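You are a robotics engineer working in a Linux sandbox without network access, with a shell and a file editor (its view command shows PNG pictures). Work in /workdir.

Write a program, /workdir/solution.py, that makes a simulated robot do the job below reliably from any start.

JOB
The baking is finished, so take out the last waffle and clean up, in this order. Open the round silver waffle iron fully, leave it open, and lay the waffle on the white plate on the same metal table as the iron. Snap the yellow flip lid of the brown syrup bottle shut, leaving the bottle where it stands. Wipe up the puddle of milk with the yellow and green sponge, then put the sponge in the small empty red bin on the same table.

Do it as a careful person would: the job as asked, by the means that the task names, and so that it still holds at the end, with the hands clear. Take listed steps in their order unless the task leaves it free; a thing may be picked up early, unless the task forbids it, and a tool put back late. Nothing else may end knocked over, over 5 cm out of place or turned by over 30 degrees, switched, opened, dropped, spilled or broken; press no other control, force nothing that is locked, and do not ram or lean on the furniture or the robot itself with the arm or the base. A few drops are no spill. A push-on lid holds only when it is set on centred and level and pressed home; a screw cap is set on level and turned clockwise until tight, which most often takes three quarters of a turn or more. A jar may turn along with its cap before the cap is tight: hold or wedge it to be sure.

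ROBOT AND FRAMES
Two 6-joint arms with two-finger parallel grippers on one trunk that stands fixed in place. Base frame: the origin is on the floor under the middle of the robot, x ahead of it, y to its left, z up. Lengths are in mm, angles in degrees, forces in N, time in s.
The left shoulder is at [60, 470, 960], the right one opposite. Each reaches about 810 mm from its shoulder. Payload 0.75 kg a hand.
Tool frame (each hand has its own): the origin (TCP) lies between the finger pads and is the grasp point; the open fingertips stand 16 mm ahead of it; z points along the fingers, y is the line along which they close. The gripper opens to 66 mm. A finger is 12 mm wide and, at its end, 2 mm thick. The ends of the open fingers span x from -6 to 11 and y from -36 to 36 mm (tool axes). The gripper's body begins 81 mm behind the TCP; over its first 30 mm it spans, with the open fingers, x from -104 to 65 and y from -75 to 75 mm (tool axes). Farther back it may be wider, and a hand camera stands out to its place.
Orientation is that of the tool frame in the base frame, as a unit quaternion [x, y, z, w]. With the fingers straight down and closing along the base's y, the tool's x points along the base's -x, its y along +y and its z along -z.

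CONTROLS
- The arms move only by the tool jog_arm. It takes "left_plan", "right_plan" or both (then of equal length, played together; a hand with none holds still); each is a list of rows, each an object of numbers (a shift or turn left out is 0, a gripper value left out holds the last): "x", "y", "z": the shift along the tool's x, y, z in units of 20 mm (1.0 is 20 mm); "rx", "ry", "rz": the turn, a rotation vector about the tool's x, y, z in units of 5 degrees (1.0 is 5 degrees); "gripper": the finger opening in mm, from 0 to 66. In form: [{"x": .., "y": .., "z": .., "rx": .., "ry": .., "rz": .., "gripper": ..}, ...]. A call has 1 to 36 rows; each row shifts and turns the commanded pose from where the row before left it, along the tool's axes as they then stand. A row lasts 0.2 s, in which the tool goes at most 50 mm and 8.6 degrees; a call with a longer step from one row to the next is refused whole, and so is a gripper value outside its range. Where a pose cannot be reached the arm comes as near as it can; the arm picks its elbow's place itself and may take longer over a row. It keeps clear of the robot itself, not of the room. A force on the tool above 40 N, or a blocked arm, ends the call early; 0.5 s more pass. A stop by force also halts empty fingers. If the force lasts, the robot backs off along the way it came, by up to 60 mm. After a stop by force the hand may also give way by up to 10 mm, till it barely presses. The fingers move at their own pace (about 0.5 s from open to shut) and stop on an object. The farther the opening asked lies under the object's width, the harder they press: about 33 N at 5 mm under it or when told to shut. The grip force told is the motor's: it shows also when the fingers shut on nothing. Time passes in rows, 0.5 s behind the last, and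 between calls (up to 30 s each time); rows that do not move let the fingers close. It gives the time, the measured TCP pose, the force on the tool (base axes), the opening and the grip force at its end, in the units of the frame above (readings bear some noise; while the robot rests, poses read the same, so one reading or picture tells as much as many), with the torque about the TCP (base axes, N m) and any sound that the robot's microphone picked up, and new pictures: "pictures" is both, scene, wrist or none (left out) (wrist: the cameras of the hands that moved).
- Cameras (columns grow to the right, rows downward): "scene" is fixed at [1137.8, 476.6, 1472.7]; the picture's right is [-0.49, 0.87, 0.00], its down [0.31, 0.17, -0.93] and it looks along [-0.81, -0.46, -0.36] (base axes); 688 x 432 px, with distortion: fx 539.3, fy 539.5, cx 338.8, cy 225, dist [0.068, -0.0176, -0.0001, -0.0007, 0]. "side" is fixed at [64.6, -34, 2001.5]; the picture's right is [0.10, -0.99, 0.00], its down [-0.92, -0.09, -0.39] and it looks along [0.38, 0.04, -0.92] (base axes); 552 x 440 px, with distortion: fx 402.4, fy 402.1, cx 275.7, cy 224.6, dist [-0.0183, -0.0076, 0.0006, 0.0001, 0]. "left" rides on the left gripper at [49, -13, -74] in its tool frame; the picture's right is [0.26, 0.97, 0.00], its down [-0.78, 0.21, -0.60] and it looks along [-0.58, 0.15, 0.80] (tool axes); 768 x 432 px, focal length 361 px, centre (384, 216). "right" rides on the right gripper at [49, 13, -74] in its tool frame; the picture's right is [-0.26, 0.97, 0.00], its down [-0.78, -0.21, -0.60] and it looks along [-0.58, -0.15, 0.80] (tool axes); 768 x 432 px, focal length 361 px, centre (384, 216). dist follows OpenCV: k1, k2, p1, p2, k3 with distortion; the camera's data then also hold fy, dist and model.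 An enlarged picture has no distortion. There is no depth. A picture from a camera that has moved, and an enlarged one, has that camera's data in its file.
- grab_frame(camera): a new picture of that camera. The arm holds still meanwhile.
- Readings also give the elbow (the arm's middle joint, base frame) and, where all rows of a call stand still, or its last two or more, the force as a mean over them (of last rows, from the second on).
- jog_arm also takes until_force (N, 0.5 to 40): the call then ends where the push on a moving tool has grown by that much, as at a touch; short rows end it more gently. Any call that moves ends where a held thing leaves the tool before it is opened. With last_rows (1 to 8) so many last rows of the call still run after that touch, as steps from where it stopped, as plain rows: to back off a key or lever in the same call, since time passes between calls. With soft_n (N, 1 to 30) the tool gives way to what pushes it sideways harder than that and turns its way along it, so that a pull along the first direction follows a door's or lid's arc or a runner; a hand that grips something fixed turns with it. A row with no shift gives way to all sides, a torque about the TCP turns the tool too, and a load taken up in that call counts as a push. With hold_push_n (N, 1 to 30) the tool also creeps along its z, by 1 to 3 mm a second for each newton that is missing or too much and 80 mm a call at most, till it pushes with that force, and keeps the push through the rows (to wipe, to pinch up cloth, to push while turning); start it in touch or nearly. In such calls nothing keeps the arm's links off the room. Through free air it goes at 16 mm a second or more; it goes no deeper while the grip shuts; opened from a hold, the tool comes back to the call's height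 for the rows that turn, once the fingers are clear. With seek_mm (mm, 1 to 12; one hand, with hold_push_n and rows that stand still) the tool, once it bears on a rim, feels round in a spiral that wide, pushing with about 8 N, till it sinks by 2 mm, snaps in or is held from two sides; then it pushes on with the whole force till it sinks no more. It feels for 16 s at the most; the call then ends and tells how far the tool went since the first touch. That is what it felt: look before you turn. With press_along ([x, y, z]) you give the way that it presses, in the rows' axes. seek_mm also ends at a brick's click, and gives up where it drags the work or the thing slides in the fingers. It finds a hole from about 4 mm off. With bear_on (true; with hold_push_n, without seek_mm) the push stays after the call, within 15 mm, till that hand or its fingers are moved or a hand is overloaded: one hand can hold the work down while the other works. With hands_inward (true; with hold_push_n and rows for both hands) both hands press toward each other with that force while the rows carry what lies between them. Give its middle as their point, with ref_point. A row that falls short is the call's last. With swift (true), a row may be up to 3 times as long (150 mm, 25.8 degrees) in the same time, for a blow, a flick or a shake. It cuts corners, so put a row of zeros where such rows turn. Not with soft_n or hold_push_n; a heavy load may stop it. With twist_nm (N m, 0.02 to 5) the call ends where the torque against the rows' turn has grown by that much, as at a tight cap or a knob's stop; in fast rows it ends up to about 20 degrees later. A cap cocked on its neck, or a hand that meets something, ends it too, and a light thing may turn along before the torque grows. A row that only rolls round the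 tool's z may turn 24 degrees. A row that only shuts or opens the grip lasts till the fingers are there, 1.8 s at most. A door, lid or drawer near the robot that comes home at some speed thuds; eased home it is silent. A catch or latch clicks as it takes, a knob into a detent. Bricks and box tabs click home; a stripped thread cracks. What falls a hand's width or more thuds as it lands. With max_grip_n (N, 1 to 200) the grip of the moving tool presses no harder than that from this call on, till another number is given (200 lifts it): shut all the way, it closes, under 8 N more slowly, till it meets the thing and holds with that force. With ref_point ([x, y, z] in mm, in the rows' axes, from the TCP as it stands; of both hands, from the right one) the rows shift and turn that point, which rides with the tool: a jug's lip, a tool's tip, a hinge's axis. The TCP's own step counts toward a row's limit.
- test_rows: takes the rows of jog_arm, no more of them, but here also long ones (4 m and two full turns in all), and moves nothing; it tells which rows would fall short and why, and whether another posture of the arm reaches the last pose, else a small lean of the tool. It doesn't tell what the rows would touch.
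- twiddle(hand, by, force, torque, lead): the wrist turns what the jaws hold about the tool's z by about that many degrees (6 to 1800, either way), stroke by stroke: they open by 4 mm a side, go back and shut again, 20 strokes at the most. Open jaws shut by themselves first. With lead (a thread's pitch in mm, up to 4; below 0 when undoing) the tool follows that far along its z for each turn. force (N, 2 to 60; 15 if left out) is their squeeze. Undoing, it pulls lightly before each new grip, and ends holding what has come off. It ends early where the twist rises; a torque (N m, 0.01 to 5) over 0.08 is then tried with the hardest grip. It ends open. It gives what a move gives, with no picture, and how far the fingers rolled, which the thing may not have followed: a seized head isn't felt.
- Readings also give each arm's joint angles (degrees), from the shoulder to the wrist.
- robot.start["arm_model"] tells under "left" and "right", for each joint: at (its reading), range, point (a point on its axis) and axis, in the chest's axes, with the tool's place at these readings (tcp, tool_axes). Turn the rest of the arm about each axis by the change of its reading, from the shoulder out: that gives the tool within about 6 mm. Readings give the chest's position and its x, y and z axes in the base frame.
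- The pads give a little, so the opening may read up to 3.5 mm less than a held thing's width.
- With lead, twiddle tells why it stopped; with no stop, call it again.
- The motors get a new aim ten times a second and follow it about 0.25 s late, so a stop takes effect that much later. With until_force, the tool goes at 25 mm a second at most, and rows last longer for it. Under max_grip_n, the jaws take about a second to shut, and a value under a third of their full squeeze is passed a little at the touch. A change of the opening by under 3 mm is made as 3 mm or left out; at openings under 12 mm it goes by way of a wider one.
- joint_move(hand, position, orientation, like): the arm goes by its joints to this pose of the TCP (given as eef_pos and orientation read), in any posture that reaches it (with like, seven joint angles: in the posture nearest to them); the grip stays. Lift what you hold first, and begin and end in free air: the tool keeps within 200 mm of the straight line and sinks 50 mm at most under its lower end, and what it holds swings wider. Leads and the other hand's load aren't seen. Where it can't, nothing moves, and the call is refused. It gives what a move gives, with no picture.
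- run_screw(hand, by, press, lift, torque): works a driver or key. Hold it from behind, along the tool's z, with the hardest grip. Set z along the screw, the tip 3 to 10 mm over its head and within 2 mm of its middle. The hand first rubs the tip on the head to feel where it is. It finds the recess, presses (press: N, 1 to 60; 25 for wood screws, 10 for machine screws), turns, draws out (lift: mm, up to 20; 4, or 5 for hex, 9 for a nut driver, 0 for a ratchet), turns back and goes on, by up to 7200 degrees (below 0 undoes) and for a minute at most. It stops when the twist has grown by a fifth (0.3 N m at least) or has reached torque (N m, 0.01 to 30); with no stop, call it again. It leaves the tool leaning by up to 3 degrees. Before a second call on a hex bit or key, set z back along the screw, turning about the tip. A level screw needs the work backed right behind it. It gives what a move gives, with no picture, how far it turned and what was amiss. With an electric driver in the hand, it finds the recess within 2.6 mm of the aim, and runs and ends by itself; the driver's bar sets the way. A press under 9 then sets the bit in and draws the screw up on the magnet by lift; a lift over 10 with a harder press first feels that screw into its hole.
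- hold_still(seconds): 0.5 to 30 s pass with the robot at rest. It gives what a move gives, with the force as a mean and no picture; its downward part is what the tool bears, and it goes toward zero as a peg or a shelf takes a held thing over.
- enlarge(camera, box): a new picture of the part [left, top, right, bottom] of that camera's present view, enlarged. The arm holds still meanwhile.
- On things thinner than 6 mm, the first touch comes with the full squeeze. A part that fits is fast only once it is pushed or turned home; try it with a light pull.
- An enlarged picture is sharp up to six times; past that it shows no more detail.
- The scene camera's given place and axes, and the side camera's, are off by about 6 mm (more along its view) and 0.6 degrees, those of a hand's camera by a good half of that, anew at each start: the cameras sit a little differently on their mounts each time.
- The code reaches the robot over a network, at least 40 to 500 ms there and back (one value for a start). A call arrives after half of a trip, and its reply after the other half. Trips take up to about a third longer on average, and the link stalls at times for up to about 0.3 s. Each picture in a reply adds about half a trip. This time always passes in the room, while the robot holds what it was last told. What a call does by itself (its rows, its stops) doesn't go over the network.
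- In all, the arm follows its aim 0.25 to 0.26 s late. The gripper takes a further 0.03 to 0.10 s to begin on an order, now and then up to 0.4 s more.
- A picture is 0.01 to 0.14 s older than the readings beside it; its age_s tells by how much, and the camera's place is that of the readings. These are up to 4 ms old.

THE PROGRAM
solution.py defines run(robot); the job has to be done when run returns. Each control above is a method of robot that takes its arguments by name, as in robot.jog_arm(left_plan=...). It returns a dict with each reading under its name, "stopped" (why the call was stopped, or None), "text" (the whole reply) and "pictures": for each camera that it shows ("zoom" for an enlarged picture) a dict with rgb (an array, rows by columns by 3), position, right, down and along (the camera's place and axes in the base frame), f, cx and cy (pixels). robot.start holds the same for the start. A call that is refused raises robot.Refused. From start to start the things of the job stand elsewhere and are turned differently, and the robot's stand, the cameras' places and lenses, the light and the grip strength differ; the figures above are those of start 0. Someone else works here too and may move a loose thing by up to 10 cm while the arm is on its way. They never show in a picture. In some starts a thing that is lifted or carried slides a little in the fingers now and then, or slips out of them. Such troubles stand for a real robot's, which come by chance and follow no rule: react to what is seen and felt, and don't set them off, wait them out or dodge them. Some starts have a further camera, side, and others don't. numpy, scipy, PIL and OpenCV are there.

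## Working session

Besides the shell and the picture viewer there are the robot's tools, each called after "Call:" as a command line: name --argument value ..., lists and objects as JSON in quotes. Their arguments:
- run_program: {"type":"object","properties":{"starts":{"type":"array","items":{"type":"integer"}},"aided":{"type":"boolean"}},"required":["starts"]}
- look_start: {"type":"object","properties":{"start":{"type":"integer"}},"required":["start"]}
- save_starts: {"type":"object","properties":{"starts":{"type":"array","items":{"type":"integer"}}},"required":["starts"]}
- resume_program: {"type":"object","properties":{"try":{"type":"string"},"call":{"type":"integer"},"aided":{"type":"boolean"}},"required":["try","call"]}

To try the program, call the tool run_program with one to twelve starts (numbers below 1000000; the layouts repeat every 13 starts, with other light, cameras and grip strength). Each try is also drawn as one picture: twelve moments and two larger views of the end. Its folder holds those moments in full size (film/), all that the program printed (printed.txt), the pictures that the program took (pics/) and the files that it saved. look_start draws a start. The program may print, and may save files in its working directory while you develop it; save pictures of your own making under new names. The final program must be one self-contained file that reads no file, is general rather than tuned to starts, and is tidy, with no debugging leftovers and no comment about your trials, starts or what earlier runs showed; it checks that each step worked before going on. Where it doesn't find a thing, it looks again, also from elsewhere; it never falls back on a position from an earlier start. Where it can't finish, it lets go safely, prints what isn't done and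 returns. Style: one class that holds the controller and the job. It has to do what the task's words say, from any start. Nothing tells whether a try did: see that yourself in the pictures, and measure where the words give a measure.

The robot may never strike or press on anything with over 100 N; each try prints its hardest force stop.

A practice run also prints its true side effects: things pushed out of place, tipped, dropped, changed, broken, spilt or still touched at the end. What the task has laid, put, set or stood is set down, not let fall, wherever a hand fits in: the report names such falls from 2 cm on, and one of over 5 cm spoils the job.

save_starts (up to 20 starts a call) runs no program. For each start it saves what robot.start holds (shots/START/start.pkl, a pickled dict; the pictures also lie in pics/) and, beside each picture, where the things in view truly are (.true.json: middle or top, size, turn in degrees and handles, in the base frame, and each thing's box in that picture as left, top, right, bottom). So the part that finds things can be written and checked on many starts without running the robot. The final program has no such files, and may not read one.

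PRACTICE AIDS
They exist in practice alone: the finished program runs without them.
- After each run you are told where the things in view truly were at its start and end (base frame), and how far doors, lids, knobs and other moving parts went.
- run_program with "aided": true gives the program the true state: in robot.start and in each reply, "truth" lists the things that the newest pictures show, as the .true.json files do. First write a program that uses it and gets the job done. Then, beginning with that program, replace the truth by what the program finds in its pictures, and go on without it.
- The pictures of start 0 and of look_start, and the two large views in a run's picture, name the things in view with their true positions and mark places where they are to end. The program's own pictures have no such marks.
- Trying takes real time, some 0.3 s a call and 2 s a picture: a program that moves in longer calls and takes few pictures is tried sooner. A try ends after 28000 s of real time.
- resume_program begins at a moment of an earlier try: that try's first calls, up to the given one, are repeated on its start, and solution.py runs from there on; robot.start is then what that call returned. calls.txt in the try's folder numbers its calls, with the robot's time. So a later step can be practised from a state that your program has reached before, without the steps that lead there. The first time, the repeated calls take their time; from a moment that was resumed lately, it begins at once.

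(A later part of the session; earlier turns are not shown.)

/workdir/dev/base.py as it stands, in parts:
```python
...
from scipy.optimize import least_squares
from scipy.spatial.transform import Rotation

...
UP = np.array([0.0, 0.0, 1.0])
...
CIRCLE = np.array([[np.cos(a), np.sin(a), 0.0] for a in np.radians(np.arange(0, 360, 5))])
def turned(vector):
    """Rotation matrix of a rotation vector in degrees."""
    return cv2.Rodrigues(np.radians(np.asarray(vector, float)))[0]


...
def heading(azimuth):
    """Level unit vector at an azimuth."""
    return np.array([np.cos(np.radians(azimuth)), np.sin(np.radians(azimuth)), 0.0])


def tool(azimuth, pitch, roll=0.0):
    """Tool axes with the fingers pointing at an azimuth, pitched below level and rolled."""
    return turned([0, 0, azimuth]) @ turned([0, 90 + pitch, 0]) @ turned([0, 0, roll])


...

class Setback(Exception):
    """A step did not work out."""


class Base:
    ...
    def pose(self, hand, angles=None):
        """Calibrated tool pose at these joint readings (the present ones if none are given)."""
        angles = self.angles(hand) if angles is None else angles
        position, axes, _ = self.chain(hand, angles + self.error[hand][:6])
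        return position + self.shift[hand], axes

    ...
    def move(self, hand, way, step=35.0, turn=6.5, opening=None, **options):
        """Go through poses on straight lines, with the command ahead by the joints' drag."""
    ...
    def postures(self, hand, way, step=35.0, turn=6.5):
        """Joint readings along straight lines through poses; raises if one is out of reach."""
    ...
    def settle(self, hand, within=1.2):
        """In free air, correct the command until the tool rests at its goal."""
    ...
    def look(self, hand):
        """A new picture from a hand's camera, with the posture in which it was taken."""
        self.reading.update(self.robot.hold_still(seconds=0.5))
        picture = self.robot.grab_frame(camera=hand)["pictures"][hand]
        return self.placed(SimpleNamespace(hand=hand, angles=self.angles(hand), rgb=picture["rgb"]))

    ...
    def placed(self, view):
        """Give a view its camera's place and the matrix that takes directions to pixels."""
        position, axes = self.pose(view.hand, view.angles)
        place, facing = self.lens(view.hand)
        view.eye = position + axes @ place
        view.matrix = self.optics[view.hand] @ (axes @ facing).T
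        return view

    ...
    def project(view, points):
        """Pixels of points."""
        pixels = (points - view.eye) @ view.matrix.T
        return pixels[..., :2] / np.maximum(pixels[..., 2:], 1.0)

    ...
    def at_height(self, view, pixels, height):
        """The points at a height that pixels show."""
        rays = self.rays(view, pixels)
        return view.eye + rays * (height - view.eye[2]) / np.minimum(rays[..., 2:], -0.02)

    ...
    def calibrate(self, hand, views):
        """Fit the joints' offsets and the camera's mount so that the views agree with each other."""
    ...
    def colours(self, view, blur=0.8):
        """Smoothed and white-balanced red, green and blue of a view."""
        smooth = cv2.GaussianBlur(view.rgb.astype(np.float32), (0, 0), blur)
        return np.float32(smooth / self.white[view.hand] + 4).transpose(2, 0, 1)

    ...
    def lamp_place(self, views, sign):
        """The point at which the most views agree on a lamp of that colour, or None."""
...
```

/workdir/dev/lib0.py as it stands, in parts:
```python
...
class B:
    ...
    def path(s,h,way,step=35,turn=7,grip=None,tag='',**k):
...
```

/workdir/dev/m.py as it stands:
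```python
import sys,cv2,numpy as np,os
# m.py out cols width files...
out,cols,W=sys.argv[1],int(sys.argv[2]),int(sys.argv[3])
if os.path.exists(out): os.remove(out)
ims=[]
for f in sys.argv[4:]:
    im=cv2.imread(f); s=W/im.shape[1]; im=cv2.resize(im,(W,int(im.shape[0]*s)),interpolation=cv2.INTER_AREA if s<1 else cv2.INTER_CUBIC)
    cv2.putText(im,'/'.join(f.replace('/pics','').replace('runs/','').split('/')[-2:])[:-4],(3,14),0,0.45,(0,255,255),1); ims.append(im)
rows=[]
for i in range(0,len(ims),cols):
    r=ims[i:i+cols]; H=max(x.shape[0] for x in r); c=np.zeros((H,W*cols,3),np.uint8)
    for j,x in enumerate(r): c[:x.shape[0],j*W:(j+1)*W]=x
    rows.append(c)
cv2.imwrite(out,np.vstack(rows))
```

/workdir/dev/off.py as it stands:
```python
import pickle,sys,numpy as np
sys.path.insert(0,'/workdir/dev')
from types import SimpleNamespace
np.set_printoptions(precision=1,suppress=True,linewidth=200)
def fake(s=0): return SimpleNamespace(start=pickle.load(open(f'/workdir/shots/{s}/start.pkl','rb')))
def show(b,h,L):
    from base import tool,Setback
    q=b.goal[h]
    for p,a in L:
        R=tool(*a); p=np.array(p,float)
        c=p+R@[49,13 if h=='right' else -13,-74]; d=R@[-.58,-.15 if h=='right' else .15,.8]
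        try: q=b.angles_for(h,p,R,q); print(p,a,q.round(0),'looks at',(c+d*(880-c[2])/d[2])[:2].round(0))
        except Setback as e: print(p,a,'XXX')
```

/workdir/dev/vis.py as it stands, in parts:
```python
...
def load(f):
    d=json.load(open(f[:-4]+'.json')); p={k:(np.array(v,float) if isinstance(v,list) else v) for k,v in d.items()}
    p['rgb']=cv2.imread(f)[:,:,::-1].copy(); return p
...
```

```bash
cd /workdir && cat > dev/job.py <<'E'


TIP = np.array([2.0, 33.0, 16.0])
SURVEY = {
    "right": [(420, -400, 1150, 90, 90, 0), (330, -350, 1150, 55, 90, 0), (280, -340, 1150, 15, 90, 0),
              (200, -280, 1230, 35, 85, 0), (280, -220, 1150, 15, 90, 0), (280, -110, 1150, 15, 90, 0),
              (300, -130, 1130, -20, 90, 0), (280, -150, 1150, 30, 75, 30), (300, -160, 1150, 15, 75, -30),
              (340, -130, 1150, -5, 65, -70), (330, -130, 1140, -10, 45, -95), (300, -140, 1140, -10, 25, -110)],
    "left": [(280, 280, 1150, -15, 90, 0), (280, 110, 1150, -15, 90, 0), (300, 110, 1100, -55, 90, 0),
             (400, 160, 1080, -90, 90, 0), (300, 250, 1180, -60, 85, 0), (350, 160, 1100, -20, 65, 45),
             (280, 140, 1120, -5, 45, 85), (330, 60, 1100, -60, 75, -10), (340, 20, 1100, -75, 62, -50),
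             (370, -20, 1100, -65, 52, -85), (380, 60, 1100, -80, 35, -95)]}
REST = {"right": (300, -420, 1160, 0, 90, 0), "left": (300, 380, 1160, 0, 90, 0)}


class Job(Base):
    def visit(self, hand, *places):
        """Go through places given as x, y, z, azimuth, pitch and roll."""
        return self.move(hand, [(np.array(place[:3], float), tool(*place[3:])) for place in places])

    def reach(self, hand, point, way, **options):
        """Move so that a point of the tool frame goes through the way's positions."""
        return self.move(hand, [(position - axes @ point, axes) for position, axes in way], **options)

    def where(self, hand, point):
        """Where a point of the tool frame is now."""
        position, axes = self.pose(hand)
        return position + axes @ point

    def survey(self, hand):
        views = []
        for place in SURVEY[hand]:
            self.visit(hand, place)
            views.append(self.look(hand))
        self.calibrate(hand, views)
        return views

    def iron_in(self, views):
        red, green = self.lamp_place(views, 1), self.lamp_place(views, -1)
        if red is None or green is None or abs(np.linalg.norm(red - green) - 36.5) > 4:
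            return None
        yaw = np.degrees(np.arctan2(green[0] - red[0], red[1] - green[1]))
        return SimpleNamespace(hinge=(red + green) / 2 + 182.5 * heading(yaw) - 38.3 * UP, yaw=yaw)

    def open_iron(self):
        iron = self.iron

        def under_lip(angle, radius):
            arm = radius * (np.sin(np.radians(angle)) * UP - np.cos(np.radians(angle)) * heading(iron.yaw))
            axes = tool(iron.yaw + np.interp(angle, [30, 80], [5, 32]), np.interp(angle, [0, 45, 100], [10, 25, 15]), -90)
            return iron.hinge + arm + 22 * heading(iron.yaw + 90), axes

        before, axes = under_lip(0, 285)
        self.reach("right", TIP, [(before + 190 * UP - 20 * heading(iron.yaw), axes), (before, axes)])
        self.settle("right")
        self.reach("right", TIP, [under_lip(0, 250)], step=8)
        self.dbg('in')
        extra = 0.0
        for angle in (6, 14, 26, 38, 50, 62, 74, 84, 93, 102):
            self.reach("right", TIP, [under_lip(angle, 251 + extra)], step=14)
            arm = self.where("right", TIP) - iron.hinge
            extra = np.clip(extra + 0.6 * (251 - np.hypot(arm @ heading(iron.yaw), arm[2])), -6, 6)
            self.dbg(angle,round(extra,1))
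        end, axes = under_lip(102, 251)
        self.reach("right", TIP, [(end + 30 * UP - 8 * heading(iron.yaw), axes), (end + 45 * UP - 100 * heading(iron.yaw + 30), axes)], step=15)
        self.dbg('off')
E
cat > dev/e6.py <<'E'
import pickle
np.set_printoptions(precision=1,suppress=True,linewidth=200)
class X(Job):
    def T(s,cam='side'):
        return {t['name']:t for t in s.robot.grab_frame(camera=cam)['truth']}
    def dbg(s,*a):
        L=s.T().get('waffle iron lid',{}); arm=s.where('right',TIP)-s.iron.hinge; f=arm@heading(s.iron.yaw)
        print(*a,'r %.1f a %.1f'%(np.hypot(f,arm[2]),np.degrees(np.arctan2(arm[2],-f))),L.get('now'),L.get('pivot'),np.array(s.reading['right_ft_force']))
def run(robot):
    b=X(robot)
    V=b.survey('left'); il=b.iron_in(V); b.visit('left',REST['left'])
    V=b.survey('right'); b.iron=b.iron_in(V); print(il,b.iron); b.shift['left']+=b.iron.hinge-il.hinge
    b.open_iron(); b.visit('right',REST['right']); b.dbg('end')
    y=b.iron.hinge[1]; V=[]
    for p in [(330,y+210,1100,-55,90,0),(400,y+140,1080,-70,75,-30),(400,y+70,1060,-62,60,-80),(415,y+60,1000,-52,55,-90),(430,y+60,1080,-42,30,-90)]:
        b.visit('left',p); V.append(b.look('left'))
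    b.visit('left',(380,y+130,1060,-52,55,-90))
    pickle.dump(({k:v for k,v in vars(b).items() if k!='robot'},V,b.T()),open('state.pkl','wb'))
E
cat dev/base.py dev/job.py dev/e6.py > solution.py; cat > /tmp/t.py <<'E'
import sys; sys.path.insert(0,'dev'); sys.path.insert(0,'.')
from off import *
from solution import *
b=Job(fake())
for h in SURVEY:
    Q=np.array(b.postures(h,[(np.array(p[:3],float),tool(*p[3:])) for p in SURVEY[h]+[REST[h]]])); print(Q.min(0),Q.max(0))
E
python3 /tmp/t.py
```

```text
[  1.2 -18.7  48.3 -65.1  86.8 -79. ] [ 80.3  17.7  94.7   0.  118.6  74.7]
[  7.5 -19.6  48.4 -43.5  45.5 -47.7] [ 76.   21.8  96.7  47.  114.   74.2]
```

Call:
run_program --starts '[4,10,21]' --aided true

```text
start 4: the program ran to its end; ended at 135 s after 118 calls; force stops 0; side effects: sponge was laid on the spill, not wiped over it; picture: runs/018_start4/film.png
truly, at the start (base frame, mm): waffle iron lid middle [480.0, -100.0, 925.0], turned to -0.0 degrees (shut 0.0, open 100.0); side plate middle [395.0, 70.0, 860.0], turned -90.0 degrees; maple flavour bottle flip lid middle [340.0, -164.0, 1037.0], turned to 70.0 degrees (shut 0.0, open 150.0); sponge middle [361.0, -354.0, 866.0]; red bin top [505.0, -310.0, 854.0], turned -90.0 degrees; maple flavour bottle middle [340.0, -180.0, 933.0], turned 0.0 degrees; small bin middle [505.0, -310.0, 878.0], turned -90.0 degrees
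truly, at the end (base frame, mm): waffle iron lid middle [646.0, -100.0, 1027.0], turned to 100.0 degrees (shut 0.0, open 100.0); waffle middle [490.0, -100.0, 897.0]; side plate middle [395.0, 70.0, 860.0], turned -90.0 degrees; maple flavour bottle flip lid middle [340.0, -164.0, 1037.0], turned to 70.0 degrees (shut 0.0, open 150.0); sponge middle [361.0, -354.0, 866.0]; red bin top [505.0, -310.0, 854.0], turned -90.0 degrees; waffle iron middle [484.0, -100.0, 876.0], turned -90.0 degrees; rear pull cord middle [610.0, -7.0, 959.0]; maple flavour bottle middle [340.0, -180.0, 933.0], turned 0.0 degrees; front pull cord middle [608.0, -20.0, 958.0]; lid pull block middle [630.0, 40.0, 868.0], turned -90.0 degrees; browning dial middle [673.0, -100.0, 1012.0], turned to 0.0 degrees (shut 0.0, open 240.0); small bin middle [505.0, -310.0, 878.0], turned -90.0 degrees; batter tub middle [708.0, 137.0, 895.0], turned -90.0 degrees; waffle iron cord middle [756.0, -74.0, 862.0]; paper towel middle [754.0, -69.0, 851.0], its own corners [[560.0, 66.0, 852.0], [560.0, -204.0, 851.0], [949.0, -203.0, 850.0], [946.0, 66.0, 854.0]], 100% lying open
truly, parts that move: waffle iron lid turns from 0 (shut) to 100 (open) degrees: -0 at the start, -0 to 100 on the way, 100 at the end; maple flavour bottle flip lid turns from 0 (shut) to 150 (open) degrees: 70 at the start, 70 to 70 on the way, 70 at the end; browning dial turns from 0 (shut) to 240 (open) degrees: 0 at the start, 0 to 0 on the way, 0 at the end
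left [ 0.  -0.4  0.   1.5 -1.1 -0.4  1.4  3.5 -0.9 -0.3  0.2  0. ] 2427 0.39
right [ 0.   0.   0.3  3.1  2.2  3.5 -0.9  2.4 -0.1  0.1 -0.1  0. ] 2421 0.41
namespace(hinge=array([605.9, -99.9, 907. ]), yaw=np.float64(-0.3837478172878748)) namespace(hinge=array([603.6, -89.7, 905.8]), yaw=np.float64(0.817870236507253))
in r 249.9 a 0.3 -0.0 [606.0, -100.0, 906.0] [ -3.5 -11.2   4.6]
6 -0.3 r 251.4 a 4.7 3.0 [606.0, -100.0, 906.0] [ -0.2   0.9 -14.6]
14 -0.4 r 251.2 a 12.7 10.7 [606.0, -100.0, 906.0] [ -0.3   1.1 -13.9]
26 -0.2 r 250.6 a 24.6 22.5 [606.0, -100.0, 907.0] [ -0.6   3.9 -12.7]
38 0.0 r 250.7 a 36.8 34.8 [606.0, -100.0, 906.0] [ -0.9   2.2 -11.7]
50 -0.9 r 252.6 a 49.1 47.3 [606.0, -100.0, 906.0] [-0.9  3.1 -9.6]
62 -2.0 r 252.8 a 61.4 60.0 [606.0, -100.0, 906.0] [-12.5 -12.3  -5.7]
74 -1.6 r 250.4 a 73.6 72.3 [606.0, -100.0, 906.0] [-13.1 -11.7  -3.8]
84 -1.0 r 250.0 a 83.7 82.5 [606.0, -100.0, 906.0] [-14.3 -12.4  -6.9]
93 -1.0 r 250.9 a 92.5 91.3 [606.0, -100.0, 906.0] [-17.2 -12.5  -7.7]
102 -1.7 r 252.2 a 101.2 100.0 [606.0, -100.0, 906.0] [-22.2 -15.5  -6.7]
off r 298.5 a 82.9 100.0 [606.0, -100.0, 906.0] [17.9 12.2  9.2]
end r 392.4 a 37.5 100.0 [606.0, -100.0, 906.0] [11.4  3.5  7.7]

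start 10: the program crashed; ended at 131 s after 102 calls; force stops 0; side effects: sponge was laid on the spill, not wiped over it; picture: runs/018_start10/film.png
truly, at the start (base frame, mm): waffle iron lid middle [480.0, -150.0, 925.0], turned to -0.0 degrees (shut 0.0, open 100.0); side plate middle [374.0, 98.0, 860.0], turned 3.0 degrees; maple flavour bottle flip lid middle [340.0, -214.0, 1037.0], turned to 70.0 degrees (shut 0.0, open 150.0); sponge middle [360.0, -397.0, 866.0]; red bin top [505.0, -360.0, 854.0], turned -90.0 degrees; maple flavour bottle middle [340.0, -230.0, 933.0], turned 0.0 degrees; small bin middle [505.0, -360.0, 878.0], turned -90.0 degrees; browning dial middle [490.0, -150.0, 954.0], turned to 0.0 degrees (shut 0.0, open 240.0); skewer fork middle [632.0, 624.0, 871.0], turned -91.0 degrees
truly, at the end (base frame, mm): waffle iron lid middle [647.0, -150.0, 1027.0], turned to 100.0 degrees (shut 0.0, open 100.0); waffle middle [491.0, -150.0, 897.0]; side plate middle [374.0, 98.0, 860.0], turned 3.0 degrees; maple flavour bottle flip lid middle [340.0, -214.0, 1037.0], turned to 70.0 degrees (shut 0.0, open 150.0); sponge middle [360.0, -397.0, 866.0]; red bin top [505.0, -360.0, 854.0], turned -90.0 degrees; maple flavour bottle middle [340.0, -230.0, 933.0], turned 0.0 degrees; front pull cord middle [606.0, -75.0, 959.0]; rear pull cord middle [614.0, -57.0, 958.0]; waffle iron middle [485.0, -150.0, 876.0], turned -90.0 degrees; small bin middle [505.0, -360.0, 878.0], turned -90.0 degrees; lid pull block middle [630.0, -10.0, 868.0], turned -90.0 degrees; browning dial middle [674.0, -150.0, 1012.0], turned to 0.0 degrees (shut 0.0, open 240.0); batter tub middle [708.0, 87.0, 895.0], turned -90.0 degrees
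truly, parts that move: waffle iron lid turns from 0 (shut) to 100 (open) degrees: -0 at the start, -0 to 100 on the way, 100 at the end; maple flavour bottle flip lid turns from 0 (shut) to 150 (open) degrees: 70 at the start, 70 to 70 on the way, 70 at the end; browning dial turns from 0 (shut) to 240 (open) degrees: 0 at the start, 0 to 0 on the way, 0 at the end
left [ 0.  -1.   0.2 -0.5  1.  -5.   2.8 -3.  -1.8  0.1  0.2  0. ] 2375 0.45
right [-0.   0.1  0.2  0.8  0.8 -1.1  3.7 -3.6  0.2  0.3 -0.2 -0.1] 2988 0.41
namespace(hinge=array([ 608.6, -152.9,  908.2]), yaw=np.float64(0.841093010494249)) namespace(hinge=array([ 603.7, -147.6,  907.9]), yaw=np.float64(0.2276210390682815))
in r 251.0 a 0.2 -0.0 [606.0, -150.0, 906.0] [ -4.5 -12.8   3.5]
6 -1.4 r 253.3 a 5.5 3.9 [606.0, -150.0, 906.0] [ -1.2  -0.4 -13. ]
14 -2.5 r 252.9 a 13.3 11.4 [606.0, -150.0, 906.0] [ -1.7   0.2 -13.4]
26 -2.0 r 250.2 a 24.9 23.0 [606.0, -150.0, 907.0] [ -2.1   0.6 -12.4]
38 -1.6 r 250.3 a 37.1 35.5 [606.0, -150.0, 907.0] [ -2.9   1.4 -12.7]
50 -1.8 r 251.4 a 49.1 47.3 [606.0, -150.0, 906.0] [-4.1 -1.7 -9.9]
62 -0.3 r 248.6 a 60.9 59.2 [606.0, -150.0, 906.0] [-12.6 -10.3  -6.7]
74 0.3 r 249.9 a 73.5 72.0 [606.0, -150.0, 906.0] [-13.6 -10.   -6.6]
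84 0.9 r 250.0 a 83.7 82.1 [606.0, -150.0, 906.0] [-16.4 -11.5  -8.7]
93 1.4 r 250.2 a 92.6 100.0 [607.0, -150.0, 906.0] [-18.8 -10.9 -11. ]
102 2.5 r 249.1 a 101.3 100.0 [607.0, -150.0, 906.0] [-23.6 -11.  -11. ]
off r 299.1 a 82.4 100.0 [607.0, -150.0, 906.0] [17.2  9.7  9.6]
end r 387.7 a 37.6 100.0 [607.0, -150.0, 906.0] [11.4  3.   9.6]
Traceback (most recent call last):
  File "solution.py", line 413, in run
    b.visit('left',p); V.append(b.look('left'))
    ~~~~~~~^^^^^^^^^^
  File "solution.py", line 350, in visit
    return self.move(hand, [(np.array(place[:3], float), tool(*place[3:])) for place in places])
           ~~~~~~~~~^^^^^^^^^^^^^^^^^^^^^^^^^^^^^^^^^^^^^^^^^^^^^^^^^^^^^^^^^^^^^^^^^^^^^^^^^^^^
  File "solution.py", line 155, in move
    for angles in self.postures(hand, way, step, turn):
                  ~~~~~~~~~~~~~^^^^^^^^^^^^^^^^^^^^^^^
  File "solution.py", line 170, in postures
    chain.append(self.angles_for(hand, start + part * (position - start), facing @ turned(part * swing), chain[-1]))
                 ~~~~~~~~~~~~~~~^^^^^^^^^^^^^^^^^^^^^^^^^^^^^^^^^^^^^^^^^^^^^^^^^^^^^^^^^^^^^^^^^^^^^^^^^^^^^^^^^^^
  File "solution.py", line 110, in angles_for
    raise Setback(f"the {hand} hand cannot reach {np.round(position)}")
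<run_path>.Setback: the left hand cannot reach [ 347.   45. 1095.]

start 21: the program ran to its end; ended at 150 s after 119 calls; force stops 0; side effects: sponge was laid on the spill, not wiped over it; picture: runs/018_start21/film.png
truly, at the start (base frame, mm): waffle iron lid middle [480.0, -100.0, 925.0], turned to -0.0 degrees (shut 0.0, open 100.0); side plate middle [385.0, 133.0, 860.0], turned -84.0 degrees; maple flavour bottle flip lid middle [340.0, -164.0, 1037.0], turned to 70.0 degrees (shut 0.0, open 150.0); sponge middle [370.0, -360.0, 866.0]; red bin top [505.0, -310.0, 854.0], turned -90.0 degrees; maple flavour bottle middle [340.0, -180.0, 933.0], turned 0.0 degrees; small bin middle [505.0, -310.0, 878.0], turned -90.0 degrees
truly, at the end (base frame, mm): waffle iron lid middle [647.0, -99.0, 1027.0], turned to 100.0 degrees (shut 0.0, open 100.0); waffle middle [491.0, -101.0, 897.0]; side plate middle [385.0, 133.0, 860.0], turned -84.0 degrees; maple flavour bottle flip lid middle [340.0, -164.0, 1037.0], turned to 70.0 degrees (shut 0.0, open 150.0); sponge middle [370.0, -360.0, 866.0]; red bin top [505.0, -310.0, 854.0], turned -90.0 degrees; waffle iron middle [485.0, -101.0, 876.0], turned -89.0 degrees; maple flavour bottle middle [340.0, -180.0, 933.0], turned 0.0 degrees; front pull cord middle [605.0, -25.0, 959.0]; rear pull cord middle [613.0, -7.0, 958.0]; lid pull block middle [630.0, 40.0, 868.0], turned -90.0 degrees; browning dial middle [674.0, -99.0, 1012.0], turned to 0.0 degrees (shut 0.0, open 240.0); small bin middle [505.0, -310.0, 878.0], turned -90.0 degrees; batter tub middle [708.0, 137.0, 895.0], turned -90.0 degrees; waffle iron cord middle [757.0, -73.0, 862.0]; paper towel middle [755.0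, -69.0, 851.0], its own corners [[560.0, 66.0, 851.0], [562.0, -204.0, 851.0], [948.0, -203.0, 850.0], [947.0, 66.0, 854.0]], 100% lying open
truly, parts that move: waffle iron lid turns from 0 (shut) to 100 (open) degrees: -0 at the start, -0 to 100 on the way, 100 at the end; maple flavour bottle flip lid turns from 0 (shut) to 150 (open) degrees: 70 at the start, 70 to 70 on the way, 70 at the end; browning dial turns from 0 (shut) to 240 (open) degrees: 0 at the start, 0 to 0 on the way, 0 at the end
left [ 0.  -0.2 -0.   1.9  0.1 -1.2 -2.8 -4.2 -0.3  0.1  0.  -0.1] 2102 0.41
right [-0.   0.   0.3  2.3 -0.8 -2.6 -3.7 -0.1  4.8 -0.2  0.   0.1] 2820 0.42
namespace(hinge=array([ 605.8, -102.8,  907.1]), yaw=np.float64(-0.14692689757333263)) namespace(hinge=array([606. , -98.9, 906.6]), yaw=np.float64(0.4807241364825688))
in r 249.4 a -0.0 -0.0 [606.0, -100.0, 906.0] [ -3.9 -10.2   3.9]
6 -0.2 r 251.3 a 4.8 3.2 [606.0, -100.0, 906.0] [ -0.6   0.8 -12.9]
14 -0.1 r 250.8 a 12.6 10.9 [606.0, -100.0, 906.0] [ -1.7  -0.5 -12.7]
26 0.4 r 250.2 a 24.6 22.8 [606.0, -100.0, 906.0] [ -0.4   1.6 -13. ]
38 0.6 r 250.6 a 37.0 35.3 [606.0, -100.0, 907.0] [ -1.2   1.3 -10.8]
50 -0.0 r 252.1 a 49.2 47.6 [606.0, -100.0, 906.0] [-2.1  1.5 -9.4]
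62 0.7 r 249.8 a 61.2 59.7 [606.0, -100.0, 906.0] [-12.6 -12.7  -5.7]
74 1.6 r 249.5 a 73.5 72.3 [606.0, -100.0, 906.0] [-12.4  -9.3  -5.2]
84 2.2 r 250.1 a 83.8 82.6 [606.0, -100.0, 906.0] [-15.9 -12.1  -6.8]
93 2.9 r 249.8 a 92.9 100.0 [607.0, -100.0, 906.0] [-19.3 -13.5 -10.7]
102 2.6 r 251.5 a 101.7 100.0 [607.0, -100.0, 906.0] [-25.9 -17.1 -10.5]
off r 299.6 a 82.7 100.0 [607.0, -100.0, 906.0] [17.7 12.   9. ]
end r 392.5 a 37.3 100.0 [607.0, -100.0, 906.0] [9.8 2.6 8.5]
```

```bash
cd /workdir
python3 dev/m.py view/a.png 3 620 $(ls runs/018_start4/pics/*left.png | tail -5) $(ls runs/018_start21/pics/*left.png | tail -4)
```

```text
(no output)
```

View /workdir/view/a.png

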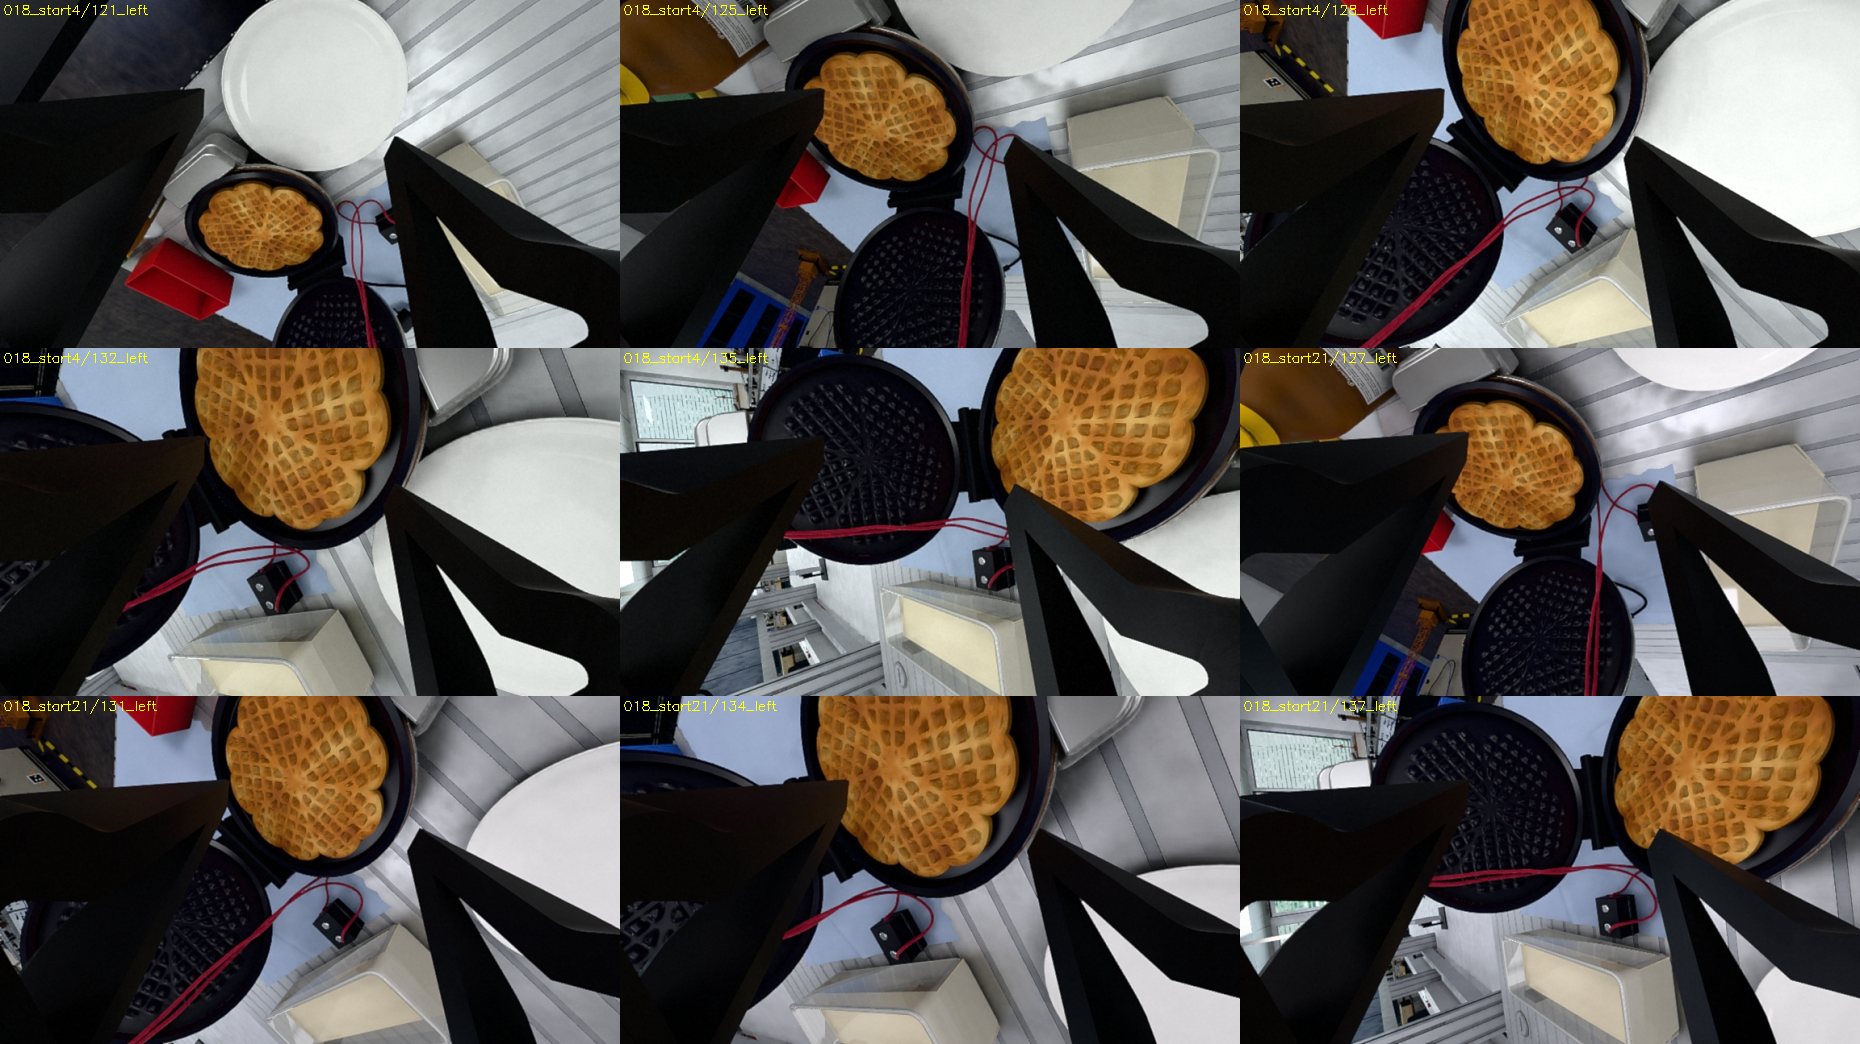

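```bash
cd /workdir && cat > /tmp/t.py <<'E'
import sys; sys.path.insert(0,'dev')
from off import *
from base import *
np.set_printoptions(precision=2)
def samp(b,v,X):
    uv=b.project(v,np.array(X,float)).astype(int)
    if not(5<uv[0]<760 and 5<uv[1]<425) or b.fingers[v.hand][uv[1],uv[0]]: return None
    c=b.colours(v,1.5); h=cv2.cvtColor(np.ascontiguousarray(c.transpose(1,2,0)),cv2.COLOR_RGB2HSV)[uv[1],uv[0]].copy(); h[0]=(h[0]+90)%360-90; return h
S={}
G=[]
for s,y,b,VV in pickle.load(open('/tmp/cal.pkl','rb')):
    T={t['name']:t for t in pickle.load(open(f'runs/017_start{s}/log.pkl','rb'))['start']['truth']}; print(b.white)
    for v in VV['right'][:9]:
        for n,X in dict(sponge=T['sponge']['centre'][:2]+[882],bin=T['small bin']['centre'],cap=(340,y-80,1010),lid=(340,y-66,1037),body=(340,y-80,975)).items(): S.setdefault(n,[]).append(samp(b,v,X))
    for v in VV['left']: S.setdefault('plate',[]).append(samp(b,v,T['side plate']['centre']))
    if s in(4,10):
      g=[]
      for v in [VV['right'][i] for i in(0,3,4,5,8)]+[VV['left'][i] for i in (6,8)]:
        X=np.array([340,y-72,1025.]);c=b.project(v,X); z=v.matrix[2]@(X-v.eye); k=361*45/z/130
        g.append(cv2.warpAffine(v.rgb[:,:,::-1],np.array([[k,0,c[0]-130*k],[0,k,c[1]-130*k]]),(260,260),flags=cv2.WARP_INVERSE_MAP|cv2.INTER_CUBIC))
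      G.append(np.hstack(g))
cv2.imwrite('view/a.png',np.vstack(G))
for s in (4,21):
    st,V,T=pickle.load(open(f'runs/018_start{s}/state.pkl','rb')); b=Base.__new__(Base); vars(b).update(st)
    for v in V:
        for X in np.array([490,-100,902])+50*CIRCLE: S.setdefault('waffle',[]).append(samp(b,v,X))
for n,L in S.items():
    L=np.array([l for l in L if l is not None]); print(n,len(L),*np.percentile(L,[2,15,50,85,98],axis=0).T)
E
python3 /tmp/t.py
```

```text
{'right': array([0.99, 1.  , 1.01]), 'left': array([0.98, 1.01, 1.01])}
{'right': array([1.01, 1.  , 0.98]), 'left': array([1.01, 1.  , 0.99])}
{'right': array([0.9 , 1.01, 1.09]), 'left': array([0.95, 1.  , 1.04])}
{'right': array([0.98, 1.  , 1.02]), 'left': array([0.98, 0.99, 1.03])}
sponge 32 [131.81 133.4  136.82 141.63 142.16] [0.58 0.6  0.64 0.68 0.7 ] [ 73.54  77.5   93.66 101.07 115.73]
bin 25 [-6.03 -4.22 -3.22 -1.99 -1.12] [0.38 0.45 0.59 0.88 0.92] [123.71 138.24 161.58 181.36 198.92]
cap 27 [38.72 42.6  44.52 45.83 50.44] [0.49 0.75 0.87 0.92 0.95] [161.33 198.35 225.64 254.   261.17]
lid 27 [39.4  39.72 44.37 45.96 48.38] [0.45 0.68 0.88 0.95 0.97] [ 96.54 122.01 214.59 251.92 260.79]
body 28 [31.21 33.25 45.14 46.16 47.4 ] [0.81 0.87 0.9  0.93 0.94] [ 65.56  72.26 203.89 242.59 256.08]
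plate 33 [31.88 34.7  37.49 39.81 44.88] [0.03 0.03 0.03 0.05 0.05] [208.21 215.38 227.18 242.17 256.23]
waffle 650 [28.12 29.52 30.85 32.72 34.64] [0.61 0.72 0.78 0.82 0.86] [124.13 136.82 154.23 176.22 202.31]
```

View /workdir/view/a.png

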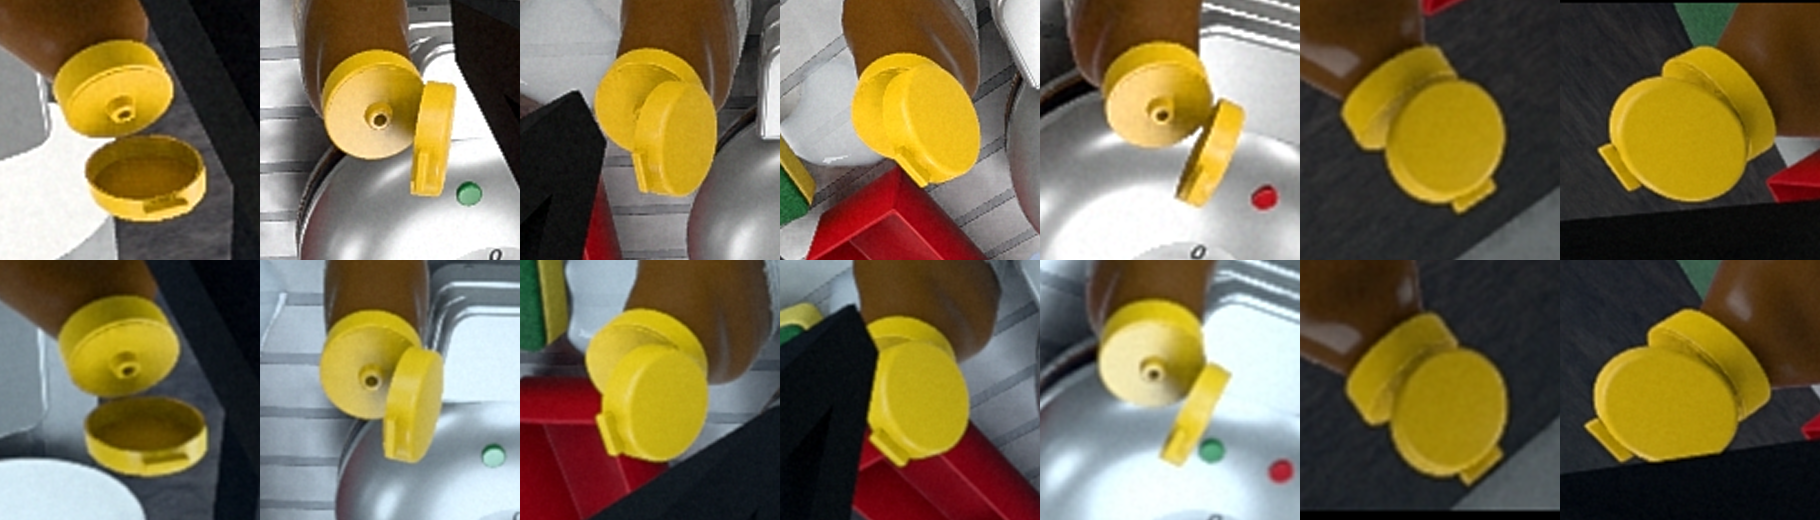

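```bash
cd /workdir && cat >> dev/base.py <<'E'

    def coloured(self, view, colour):
        """Mask of the pixels with a hue in a range and a least saturation and brightness."""
        low, high, saturation, brightness = colour
        hue, rich, value = cv2.split(cv2.cvtColor(cv2.merge(list(self.colours(view))), cv2.COLOR_RGB2HSV))
        mask = ((hue - low) % 360 < high - low) & (rich > saturation) & (value > brightness)
        return cv2.morphologyEx(np.uint8(mask), cv2.MORPH_OPEN, np.ones((3, 3), np.uint8))

    def from_above(self, view, image, height):
        """An image laid over the grid of the work area at a height above the table, and where that is in view."""
        pixels = np.float32(self.project(view, GRID + (self.table + height) * UP))
        seen = cv2.remap(np.uint8(~self.fingers[view.hand]), pixels, None, cv2.INTER_NEAREST) > 0
        return cv2.remap(np.float32(image), pixels, None, cv2.INTER_LINEAR, borderMode=cv2.BORDER_REPLICATE), seen

    def outlines(self, views, colour, height, size):
        """The place where the views best agree on a patch of colour, and its free outline in each of them."""
        masks = [self.coloured(view, colour) for view in views]
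        votes = 0.0
        for view, mask in zip(views, masks):
            hits, seen = self.from_above(view, mask, height)
            votes = votes + seen * (hits - 0.3)
        votes = cv2.GaussianBlur(np.float32(votes), (0, 0), size / 4 / CELL)
        middle = GRID.reshape(-1, 3)[votes.argmax()] + (self.table + height) * UP
        found = []
        for view, mask in zip(views, masks) if votes.max() > 0.1 else ():
            near = self.project(view, middle + np.vstack([CIRCLE[::6] * size * part for part in (0.2, 0.45)]))
            edges = [edge[:, 0] for edge in cv2.findContours(mask, cv2.RETR_EXTERNAL, cv2.CHAIN_APPROX_NONE)[0]
                     if len(edge) > 40 and any(cv2.pointPolygonTest(edge, tuple(p), True) > -12 for p in near)]
            if edges:
                edge = np.vstack(edges)[::3]
                inside = np.all((edge > 1) & (edge < np.array(mask.shape[::-1]) - 2), 1)
                edge = edge[inside & ~self.fingers[view.hand][edge[:, 1], edge[:, 0]]]
                found += [(view, edge)] if len(edge) > 10 else []
        return middle, found

    def off_outline(self, view, parts, pixels):
        """How many mm pixels lie outside the outline of a body made of convex parts."""
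        sides = [ConvexHull(self.project(view, part), qhull_options="QJ").equations for part in parts]
        scale = view.matrix[2] @ (parts[0].mean(0) - view.eye) / self.optics[view.hand][0, 0]
        return scale * np.min([(pixels @ side[:, :2].T + side[:, 2]).max(1) for side in sides], 0)

    def locate(self, views, thing):
        """Fit a thing's shape to its outlines: its foot, its yaw and any further measure, or None."""
        middle, outlines = self.outlines(views, thing.colour, thing.height, thing.size)
        if not outlines:
            return None

        def misfit(state):
            foot, axes = np.r_[state[:2], self.table], turned([0, 0, state[2]])
            parts = [foot + part @ axes.T for part in thing.shape(*state[3:])]
            return np.concatenate([self.off_outline(view, parts, edge) for view, edge in outlines])

        rough = [least_squares(misfit, np.r_[middle[:2], guess], loss="soft_l1", f_scale=2, diff_step=1e-4, max_nfev=15)
                 for guess in thing.guesses]
        best = min(rough, key=lambda fit: fit.cost)
        best = least_squares(misfit, best.x, loss="cauchy", diff_step=1e-4, max_nfev=25)
        print('  ',thing.name,best.x,len(best.fun),np.mean(np.abs(best.fun) < thing.roughness).round(2))
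        if len(best.fun) < 30 or np.mean(np.abs(best.fun) < thing.roughness) < 0.55:
            return None
        return SimpleNamespace(foot=np.r_[best.x[:2], self.table], yaw=best.x[2], measure=best.x[-1])

    def plate_in(self, views):
        """The middle of the plate's foot, from the round edge of its rim, or None."""
        ring = np.zeros((2, 105, 105), np.float32)
        for angle in np.radians(np.arange(0, 360, 0.5)):
            column, row = np.rint(52 + PLATE_RADIUS / CELL * np.array([np.cos(angle), np.sin(angle)])).astype(int)
            ring[:, row, column] += np.array([np.cos(2 * angle), np.sin(2 * angle)]) / 720
        brim = np.float32(np.abs(np.hypot(*np.mgrid[-52:53, -52:53]) * CELL - PLATE_RADIUS + 8) < 4)
        score = 0.0
        for view in views:
            light, seen = self.from_above(view, self.colours(view).mean(0), PLATE_RIM)
            smooth = cv2.GaussianBlur(np.log(light), (0, 0), 0.8)
            down, across = np.gradient(smooth)
            slope = cv2.erode(np.uint8(seen), np.ones((5, 5))) * (across + 1j * down) ** 2 / (across ** 2 + down ** 2 + 1e-4)
            round_edge = cv2.filter2D(np.float32(slope.real), -1, ring[0]) + cv2.filter2D(np.float32(slope.imag), -1, ring[1])
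            dark = np.float32(seen & (light < 0.55 * np.percentile(view.rgb, 95)))
            score = score + round_edge - cv2.filter2D(dark, -1, brim / brim.sum())
        best=GRID.reshape(-1, 3)[score.argmax()]
        print('   plate',best[:2],round(score.max()/len(views),2),round(score[np.linalg.norm(GRID-best,axis=2)>30].max()/len(views),2))
        return GRID.reshape(-1, 3)[score.argmax()] + self.table * UP if score.max() > 0.35 * len(views) ** 0.5 else None
E
python3 - <<'E'
s=open('dev/base.py').read()
s=s.replace('from scipy.spatial.transform','from scipy.spatial import ConvexHull\nfrom scipy.spatial.transform')
s=s.replace('class Setback(','''def disc(radius, bottom, top):
    """Points around a round slab."""
    return np.vstack([radius * CIRCLE[::2] + height * UP for height in (bottom, top)])


def block(length, width, corner, bottom, top):
    """Points around a block with rounded corners."""
    arc = (CIRCLE[::3] @ turned([0, 0, 7.5]))
    outline = corner * arc + np.sign(arc) * [length / 2 - corner, width / 2 - corner, 0]
    return np.vstack([outline + height * UP for height in (bottom, top)])


def flip_cap(angle):
    """The bottle's cap, with its hinge on the x side and its lid open by an angle."""
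    hinge = np.array([19.0, 0.0, 167.0])
    lid = [disc(18.6, 167, 175), block(6, 14, 0.5, 169, 171) - [19, 0, 0]]
    return [disc(18.6, 155, 166.5)] + [hinge + (part - hinge) @ turned([0, angle, 0]).T for part in lid]


CELL = 2.0
GRID = np.stack(np.meshgrid(np.arange(160, 860, CELL), np.arange(-620, 620, CELL), 0.0), -1)[:, :, 0]
PLATE_RADIUS, PLATE_RIM = 99.5, 19.0
SPONGE = SimpleNamespace(name="sponge", colour=(100, 165, 0.35, 30), height=32, size=70, roughness=2.5,
                         shape=lambda: [block(90, 60, 8, 26, 32)], guesses=[[20], [80], [140]])
BIN = SimpleNamespace(name="bin", colour=(-20, 12, 0.55, 35), height=40, size=100, roughness=3.0,
                      shape=lambda: [block(150, 82, 3, 0, 56)], guesses=[[10], [55], [100], [145]])
CAP = SimpleNamespace(name="bottle", colour=(38, 62, 0.4, 70), height=166, size=40, roughness=2.0,
                      shape=flip_cap, guesses=[[yaw, 70] for yaw in (30, 120, 210, 300)] + [[90, 5]])
WAFFLE = SimpleNamespace(name="waffle", colour=(20, 41, 0.45, 75), height=40, size=150, roughness=6.0,
                         shape=lambda top: [disc(83, top - 10, top - 3)], guesses=[[1, 50]])


class Setback(''')
open('dev/base.py','w').write(s)
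E
cat > dev/c3.py <<'E'
from off import *
from base import *
import time
for s,y,b,VV in pickle.load(open('/tmp/cal.pkl','rb')):
    T={t['name']:t for t in pickle.load(open(f'/workdir/runs/017_start{s}/log.pkl','rb'))['start']['truth']}
    for h,V in VV.items():
        b.shift[h]+=[423.5,y,944.3]-(b.lamp_place(V,1)+b.lamp_place(V,-1))/2; [b.placed(v) for v in V]
    b.table=850.; R=VV['right']; C=np.array(T['sponge']['corners']); e=max([C[1]-C[0],C[2]-C[1]],key=lambda v:np.hypot(*v[:2]))
    print(s,T['sponge']['centre'],round(np.degrees(np.arctan2(e[1],e[0]))%180),T['small bin']['centre'],T['small bin']['yaw'],T['side plate']['centre']); t=time.time()
    for th,i in ((SPONGE,2),(BIN,2),(CAP,3)): b.locate(R[:9],th); b.locate(R[i:i+1],th)
    b.plate_in(VV['left'][:5]); b.plate_in(VV['left'][1:2]);  print(time.time()-t)
for s in (4,21):
    st,V,T=pickle.load(open(f'/workdir/runs/018_start{s}/state.pkl','rb')); b=Base.__new__(Base); vars(b).update(st); b.table=b.iron.hinge[2]-56; print(b.iron.hinge-116*heading(b.iron.yaw))
    b.plate_in(V[:1]); w=b.locate(V[:3],WAFFLE); b.locate(V[1:2],WAFFLE); b.locate(V[3:4],WAFFLE)
    m,O=b.outlines(V[2:3],WAFFLE.colour,50,150); P=b.at_height(V[2],O[0][1],b.table+49)-w.foot; a=np.degrees(np.arctan2(P[:,1],P[:,0]))%360; r=np.hypot(P[:,0],P[:,1])
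    print([(k,int(r[abs(a-k)<2].mean())) for k in range(60,200,4) if (abs(a-k)<2).any()])
E
cd dev; python3 c3.py
```

```text
4 [361.0, -354.0, 866.0] 169 [505.0, -310.0, 878.0] -90.0 [395.0, 70.0, 860.0]
   sponge [ 363.3 -355.6  -10.1] 751 0.95
   sponge [ 363.3 -355.7   -9.8] 96 0.99
   bin [ 509.4 -311.3    0. ] 922 0.54
   bin [ 509.3 -310.1   -0.1] 122 0.73
   bottle [ 340.  -181.6   87.1   68.5] 464 0.91
   bottle [ 339.6 -182.1   88.3   69.6] 96 0.8
   plate [396.  70.] 0.75 0.17
   plate [396.  70.] 0.75 0.38
3.3038506507873535
7 [354.0, -355.0, 866.0] 151 [505.0, -310.0, 878.0] -90.0 [395.0, 70.0, 860.0]
   sponge [ 359.5 -357.5  151.5] 684 0.96
   sponge [ 359.1 -358.6  151.4] 89 0.99
   bin [ 512.3 -311.2    1. ] 837 0.57
   bin [ 511.8 -310.8    0.3] 120 0.72
   bottle [ 341.  -182.9   89.1   68.8] 495 0.91
   bottle [ 340.3 -183.3   89.7   69.8] 90 0.82
   plate [396.  70.] 0.74 0.22
   plate [394.  70.] 0.75 0.34
3.4178435802459717
10 [360.0, -397.0, 866.0] 77 [505.0, -360.0, 878.0] -90.0 [374.0, 98.0, 860.0]
   sponge [ 359.7 -396.1   77. ] 737 0.99
   sponge [ 359.  -396.5   76.7] 97 1.0
   bin [ 507.6 -359.5   -1.3] 913 0.5
   bin [ 506.4 -358.8    2.5] 119 0.55
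   bottle [ 339.5 -230.4   87.    68.7] 524 0.8
   bottle [ 338.6 -229.9   84.4   67.3] 78 0.94
   plate [374.  98.] 0.74 0.18
   plate [374.  98.] 0.84 0.27
4.56393575668335
21 [370.0, -360.0, 866.0] 0 [505.0, -310.0, 878.0] -90.0 [385.0, 133.0, 860.0]
   sponge [ 373.2 -361.9    0.9] 753 0.95
   sponge [ 373.3 -362.1    0.9] 98 0.99
   bin [ 510.5 -311.5    0.2] 852 0.6
   bin [ 510.6 -310.8    0.3] 121 0.74
   bottle [ 339.8 -181.5   88.9   68.5] 501 0.9
   bottle [ 339.5 -182.2  449.8   69.6] 97 0.79
   plate [386. 134.] 0.76 0.14
   plate [386. 134.] 0.97 0.32
4.033969163894653
[487.6 -91.3 905.8]
   plate [392.  82.] 0.7 0.29
   waffle [486.9 -88.4   0.2  54.6] 440 0.96
   waffle [487.8 -89.   -0.2  53.1] 148 0.95
   waffle [487.4 -88.3   2.3  54.4] 176 0.97
[(60, 82), (64, 84), (68, 85), (72, 86), (76, 85), (80, 84), (84, 82), (88, 82), (92, 81), (96, 83), (100, 84), (104, 85), (108, 85), (112, 84), (116, 83), (120, 81), (124, 78), (128, 77), (132, 81), (136, 83), (140, 84), (144, 85), (148, 85), (152, 85), (156, 84), (160, 82), (164, 82), (168, 84), (172, 84)]
[490.  -99.8 906.6]
   plate [386. 136.] 0.63 0.24
   waffle [490.9 -99.    2.1  54.6] 430 0.97
   waffle [490.7 -98.7   2.   55.2] 141 0.94
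   waffle [490.7 -99.2   2.1  55.6] 159 0.97
[(60, 81), (64, 82), (68, 84), (72, 84), (76, 85), (80, 84), (84, 83), (88, 81), (92, 81), (96, 82), (100, 83), (104, 84), (108, 84), (112, 83), (116, 83), (120, 81), (124, 79), (128, 76), (132, 79), (136, 82), (140, 83), (144, 84), (148, 85), (152, 84), (156, 83), (160, 82), (164, 81), (168, 83), (172, 84), (176, 85)]
```

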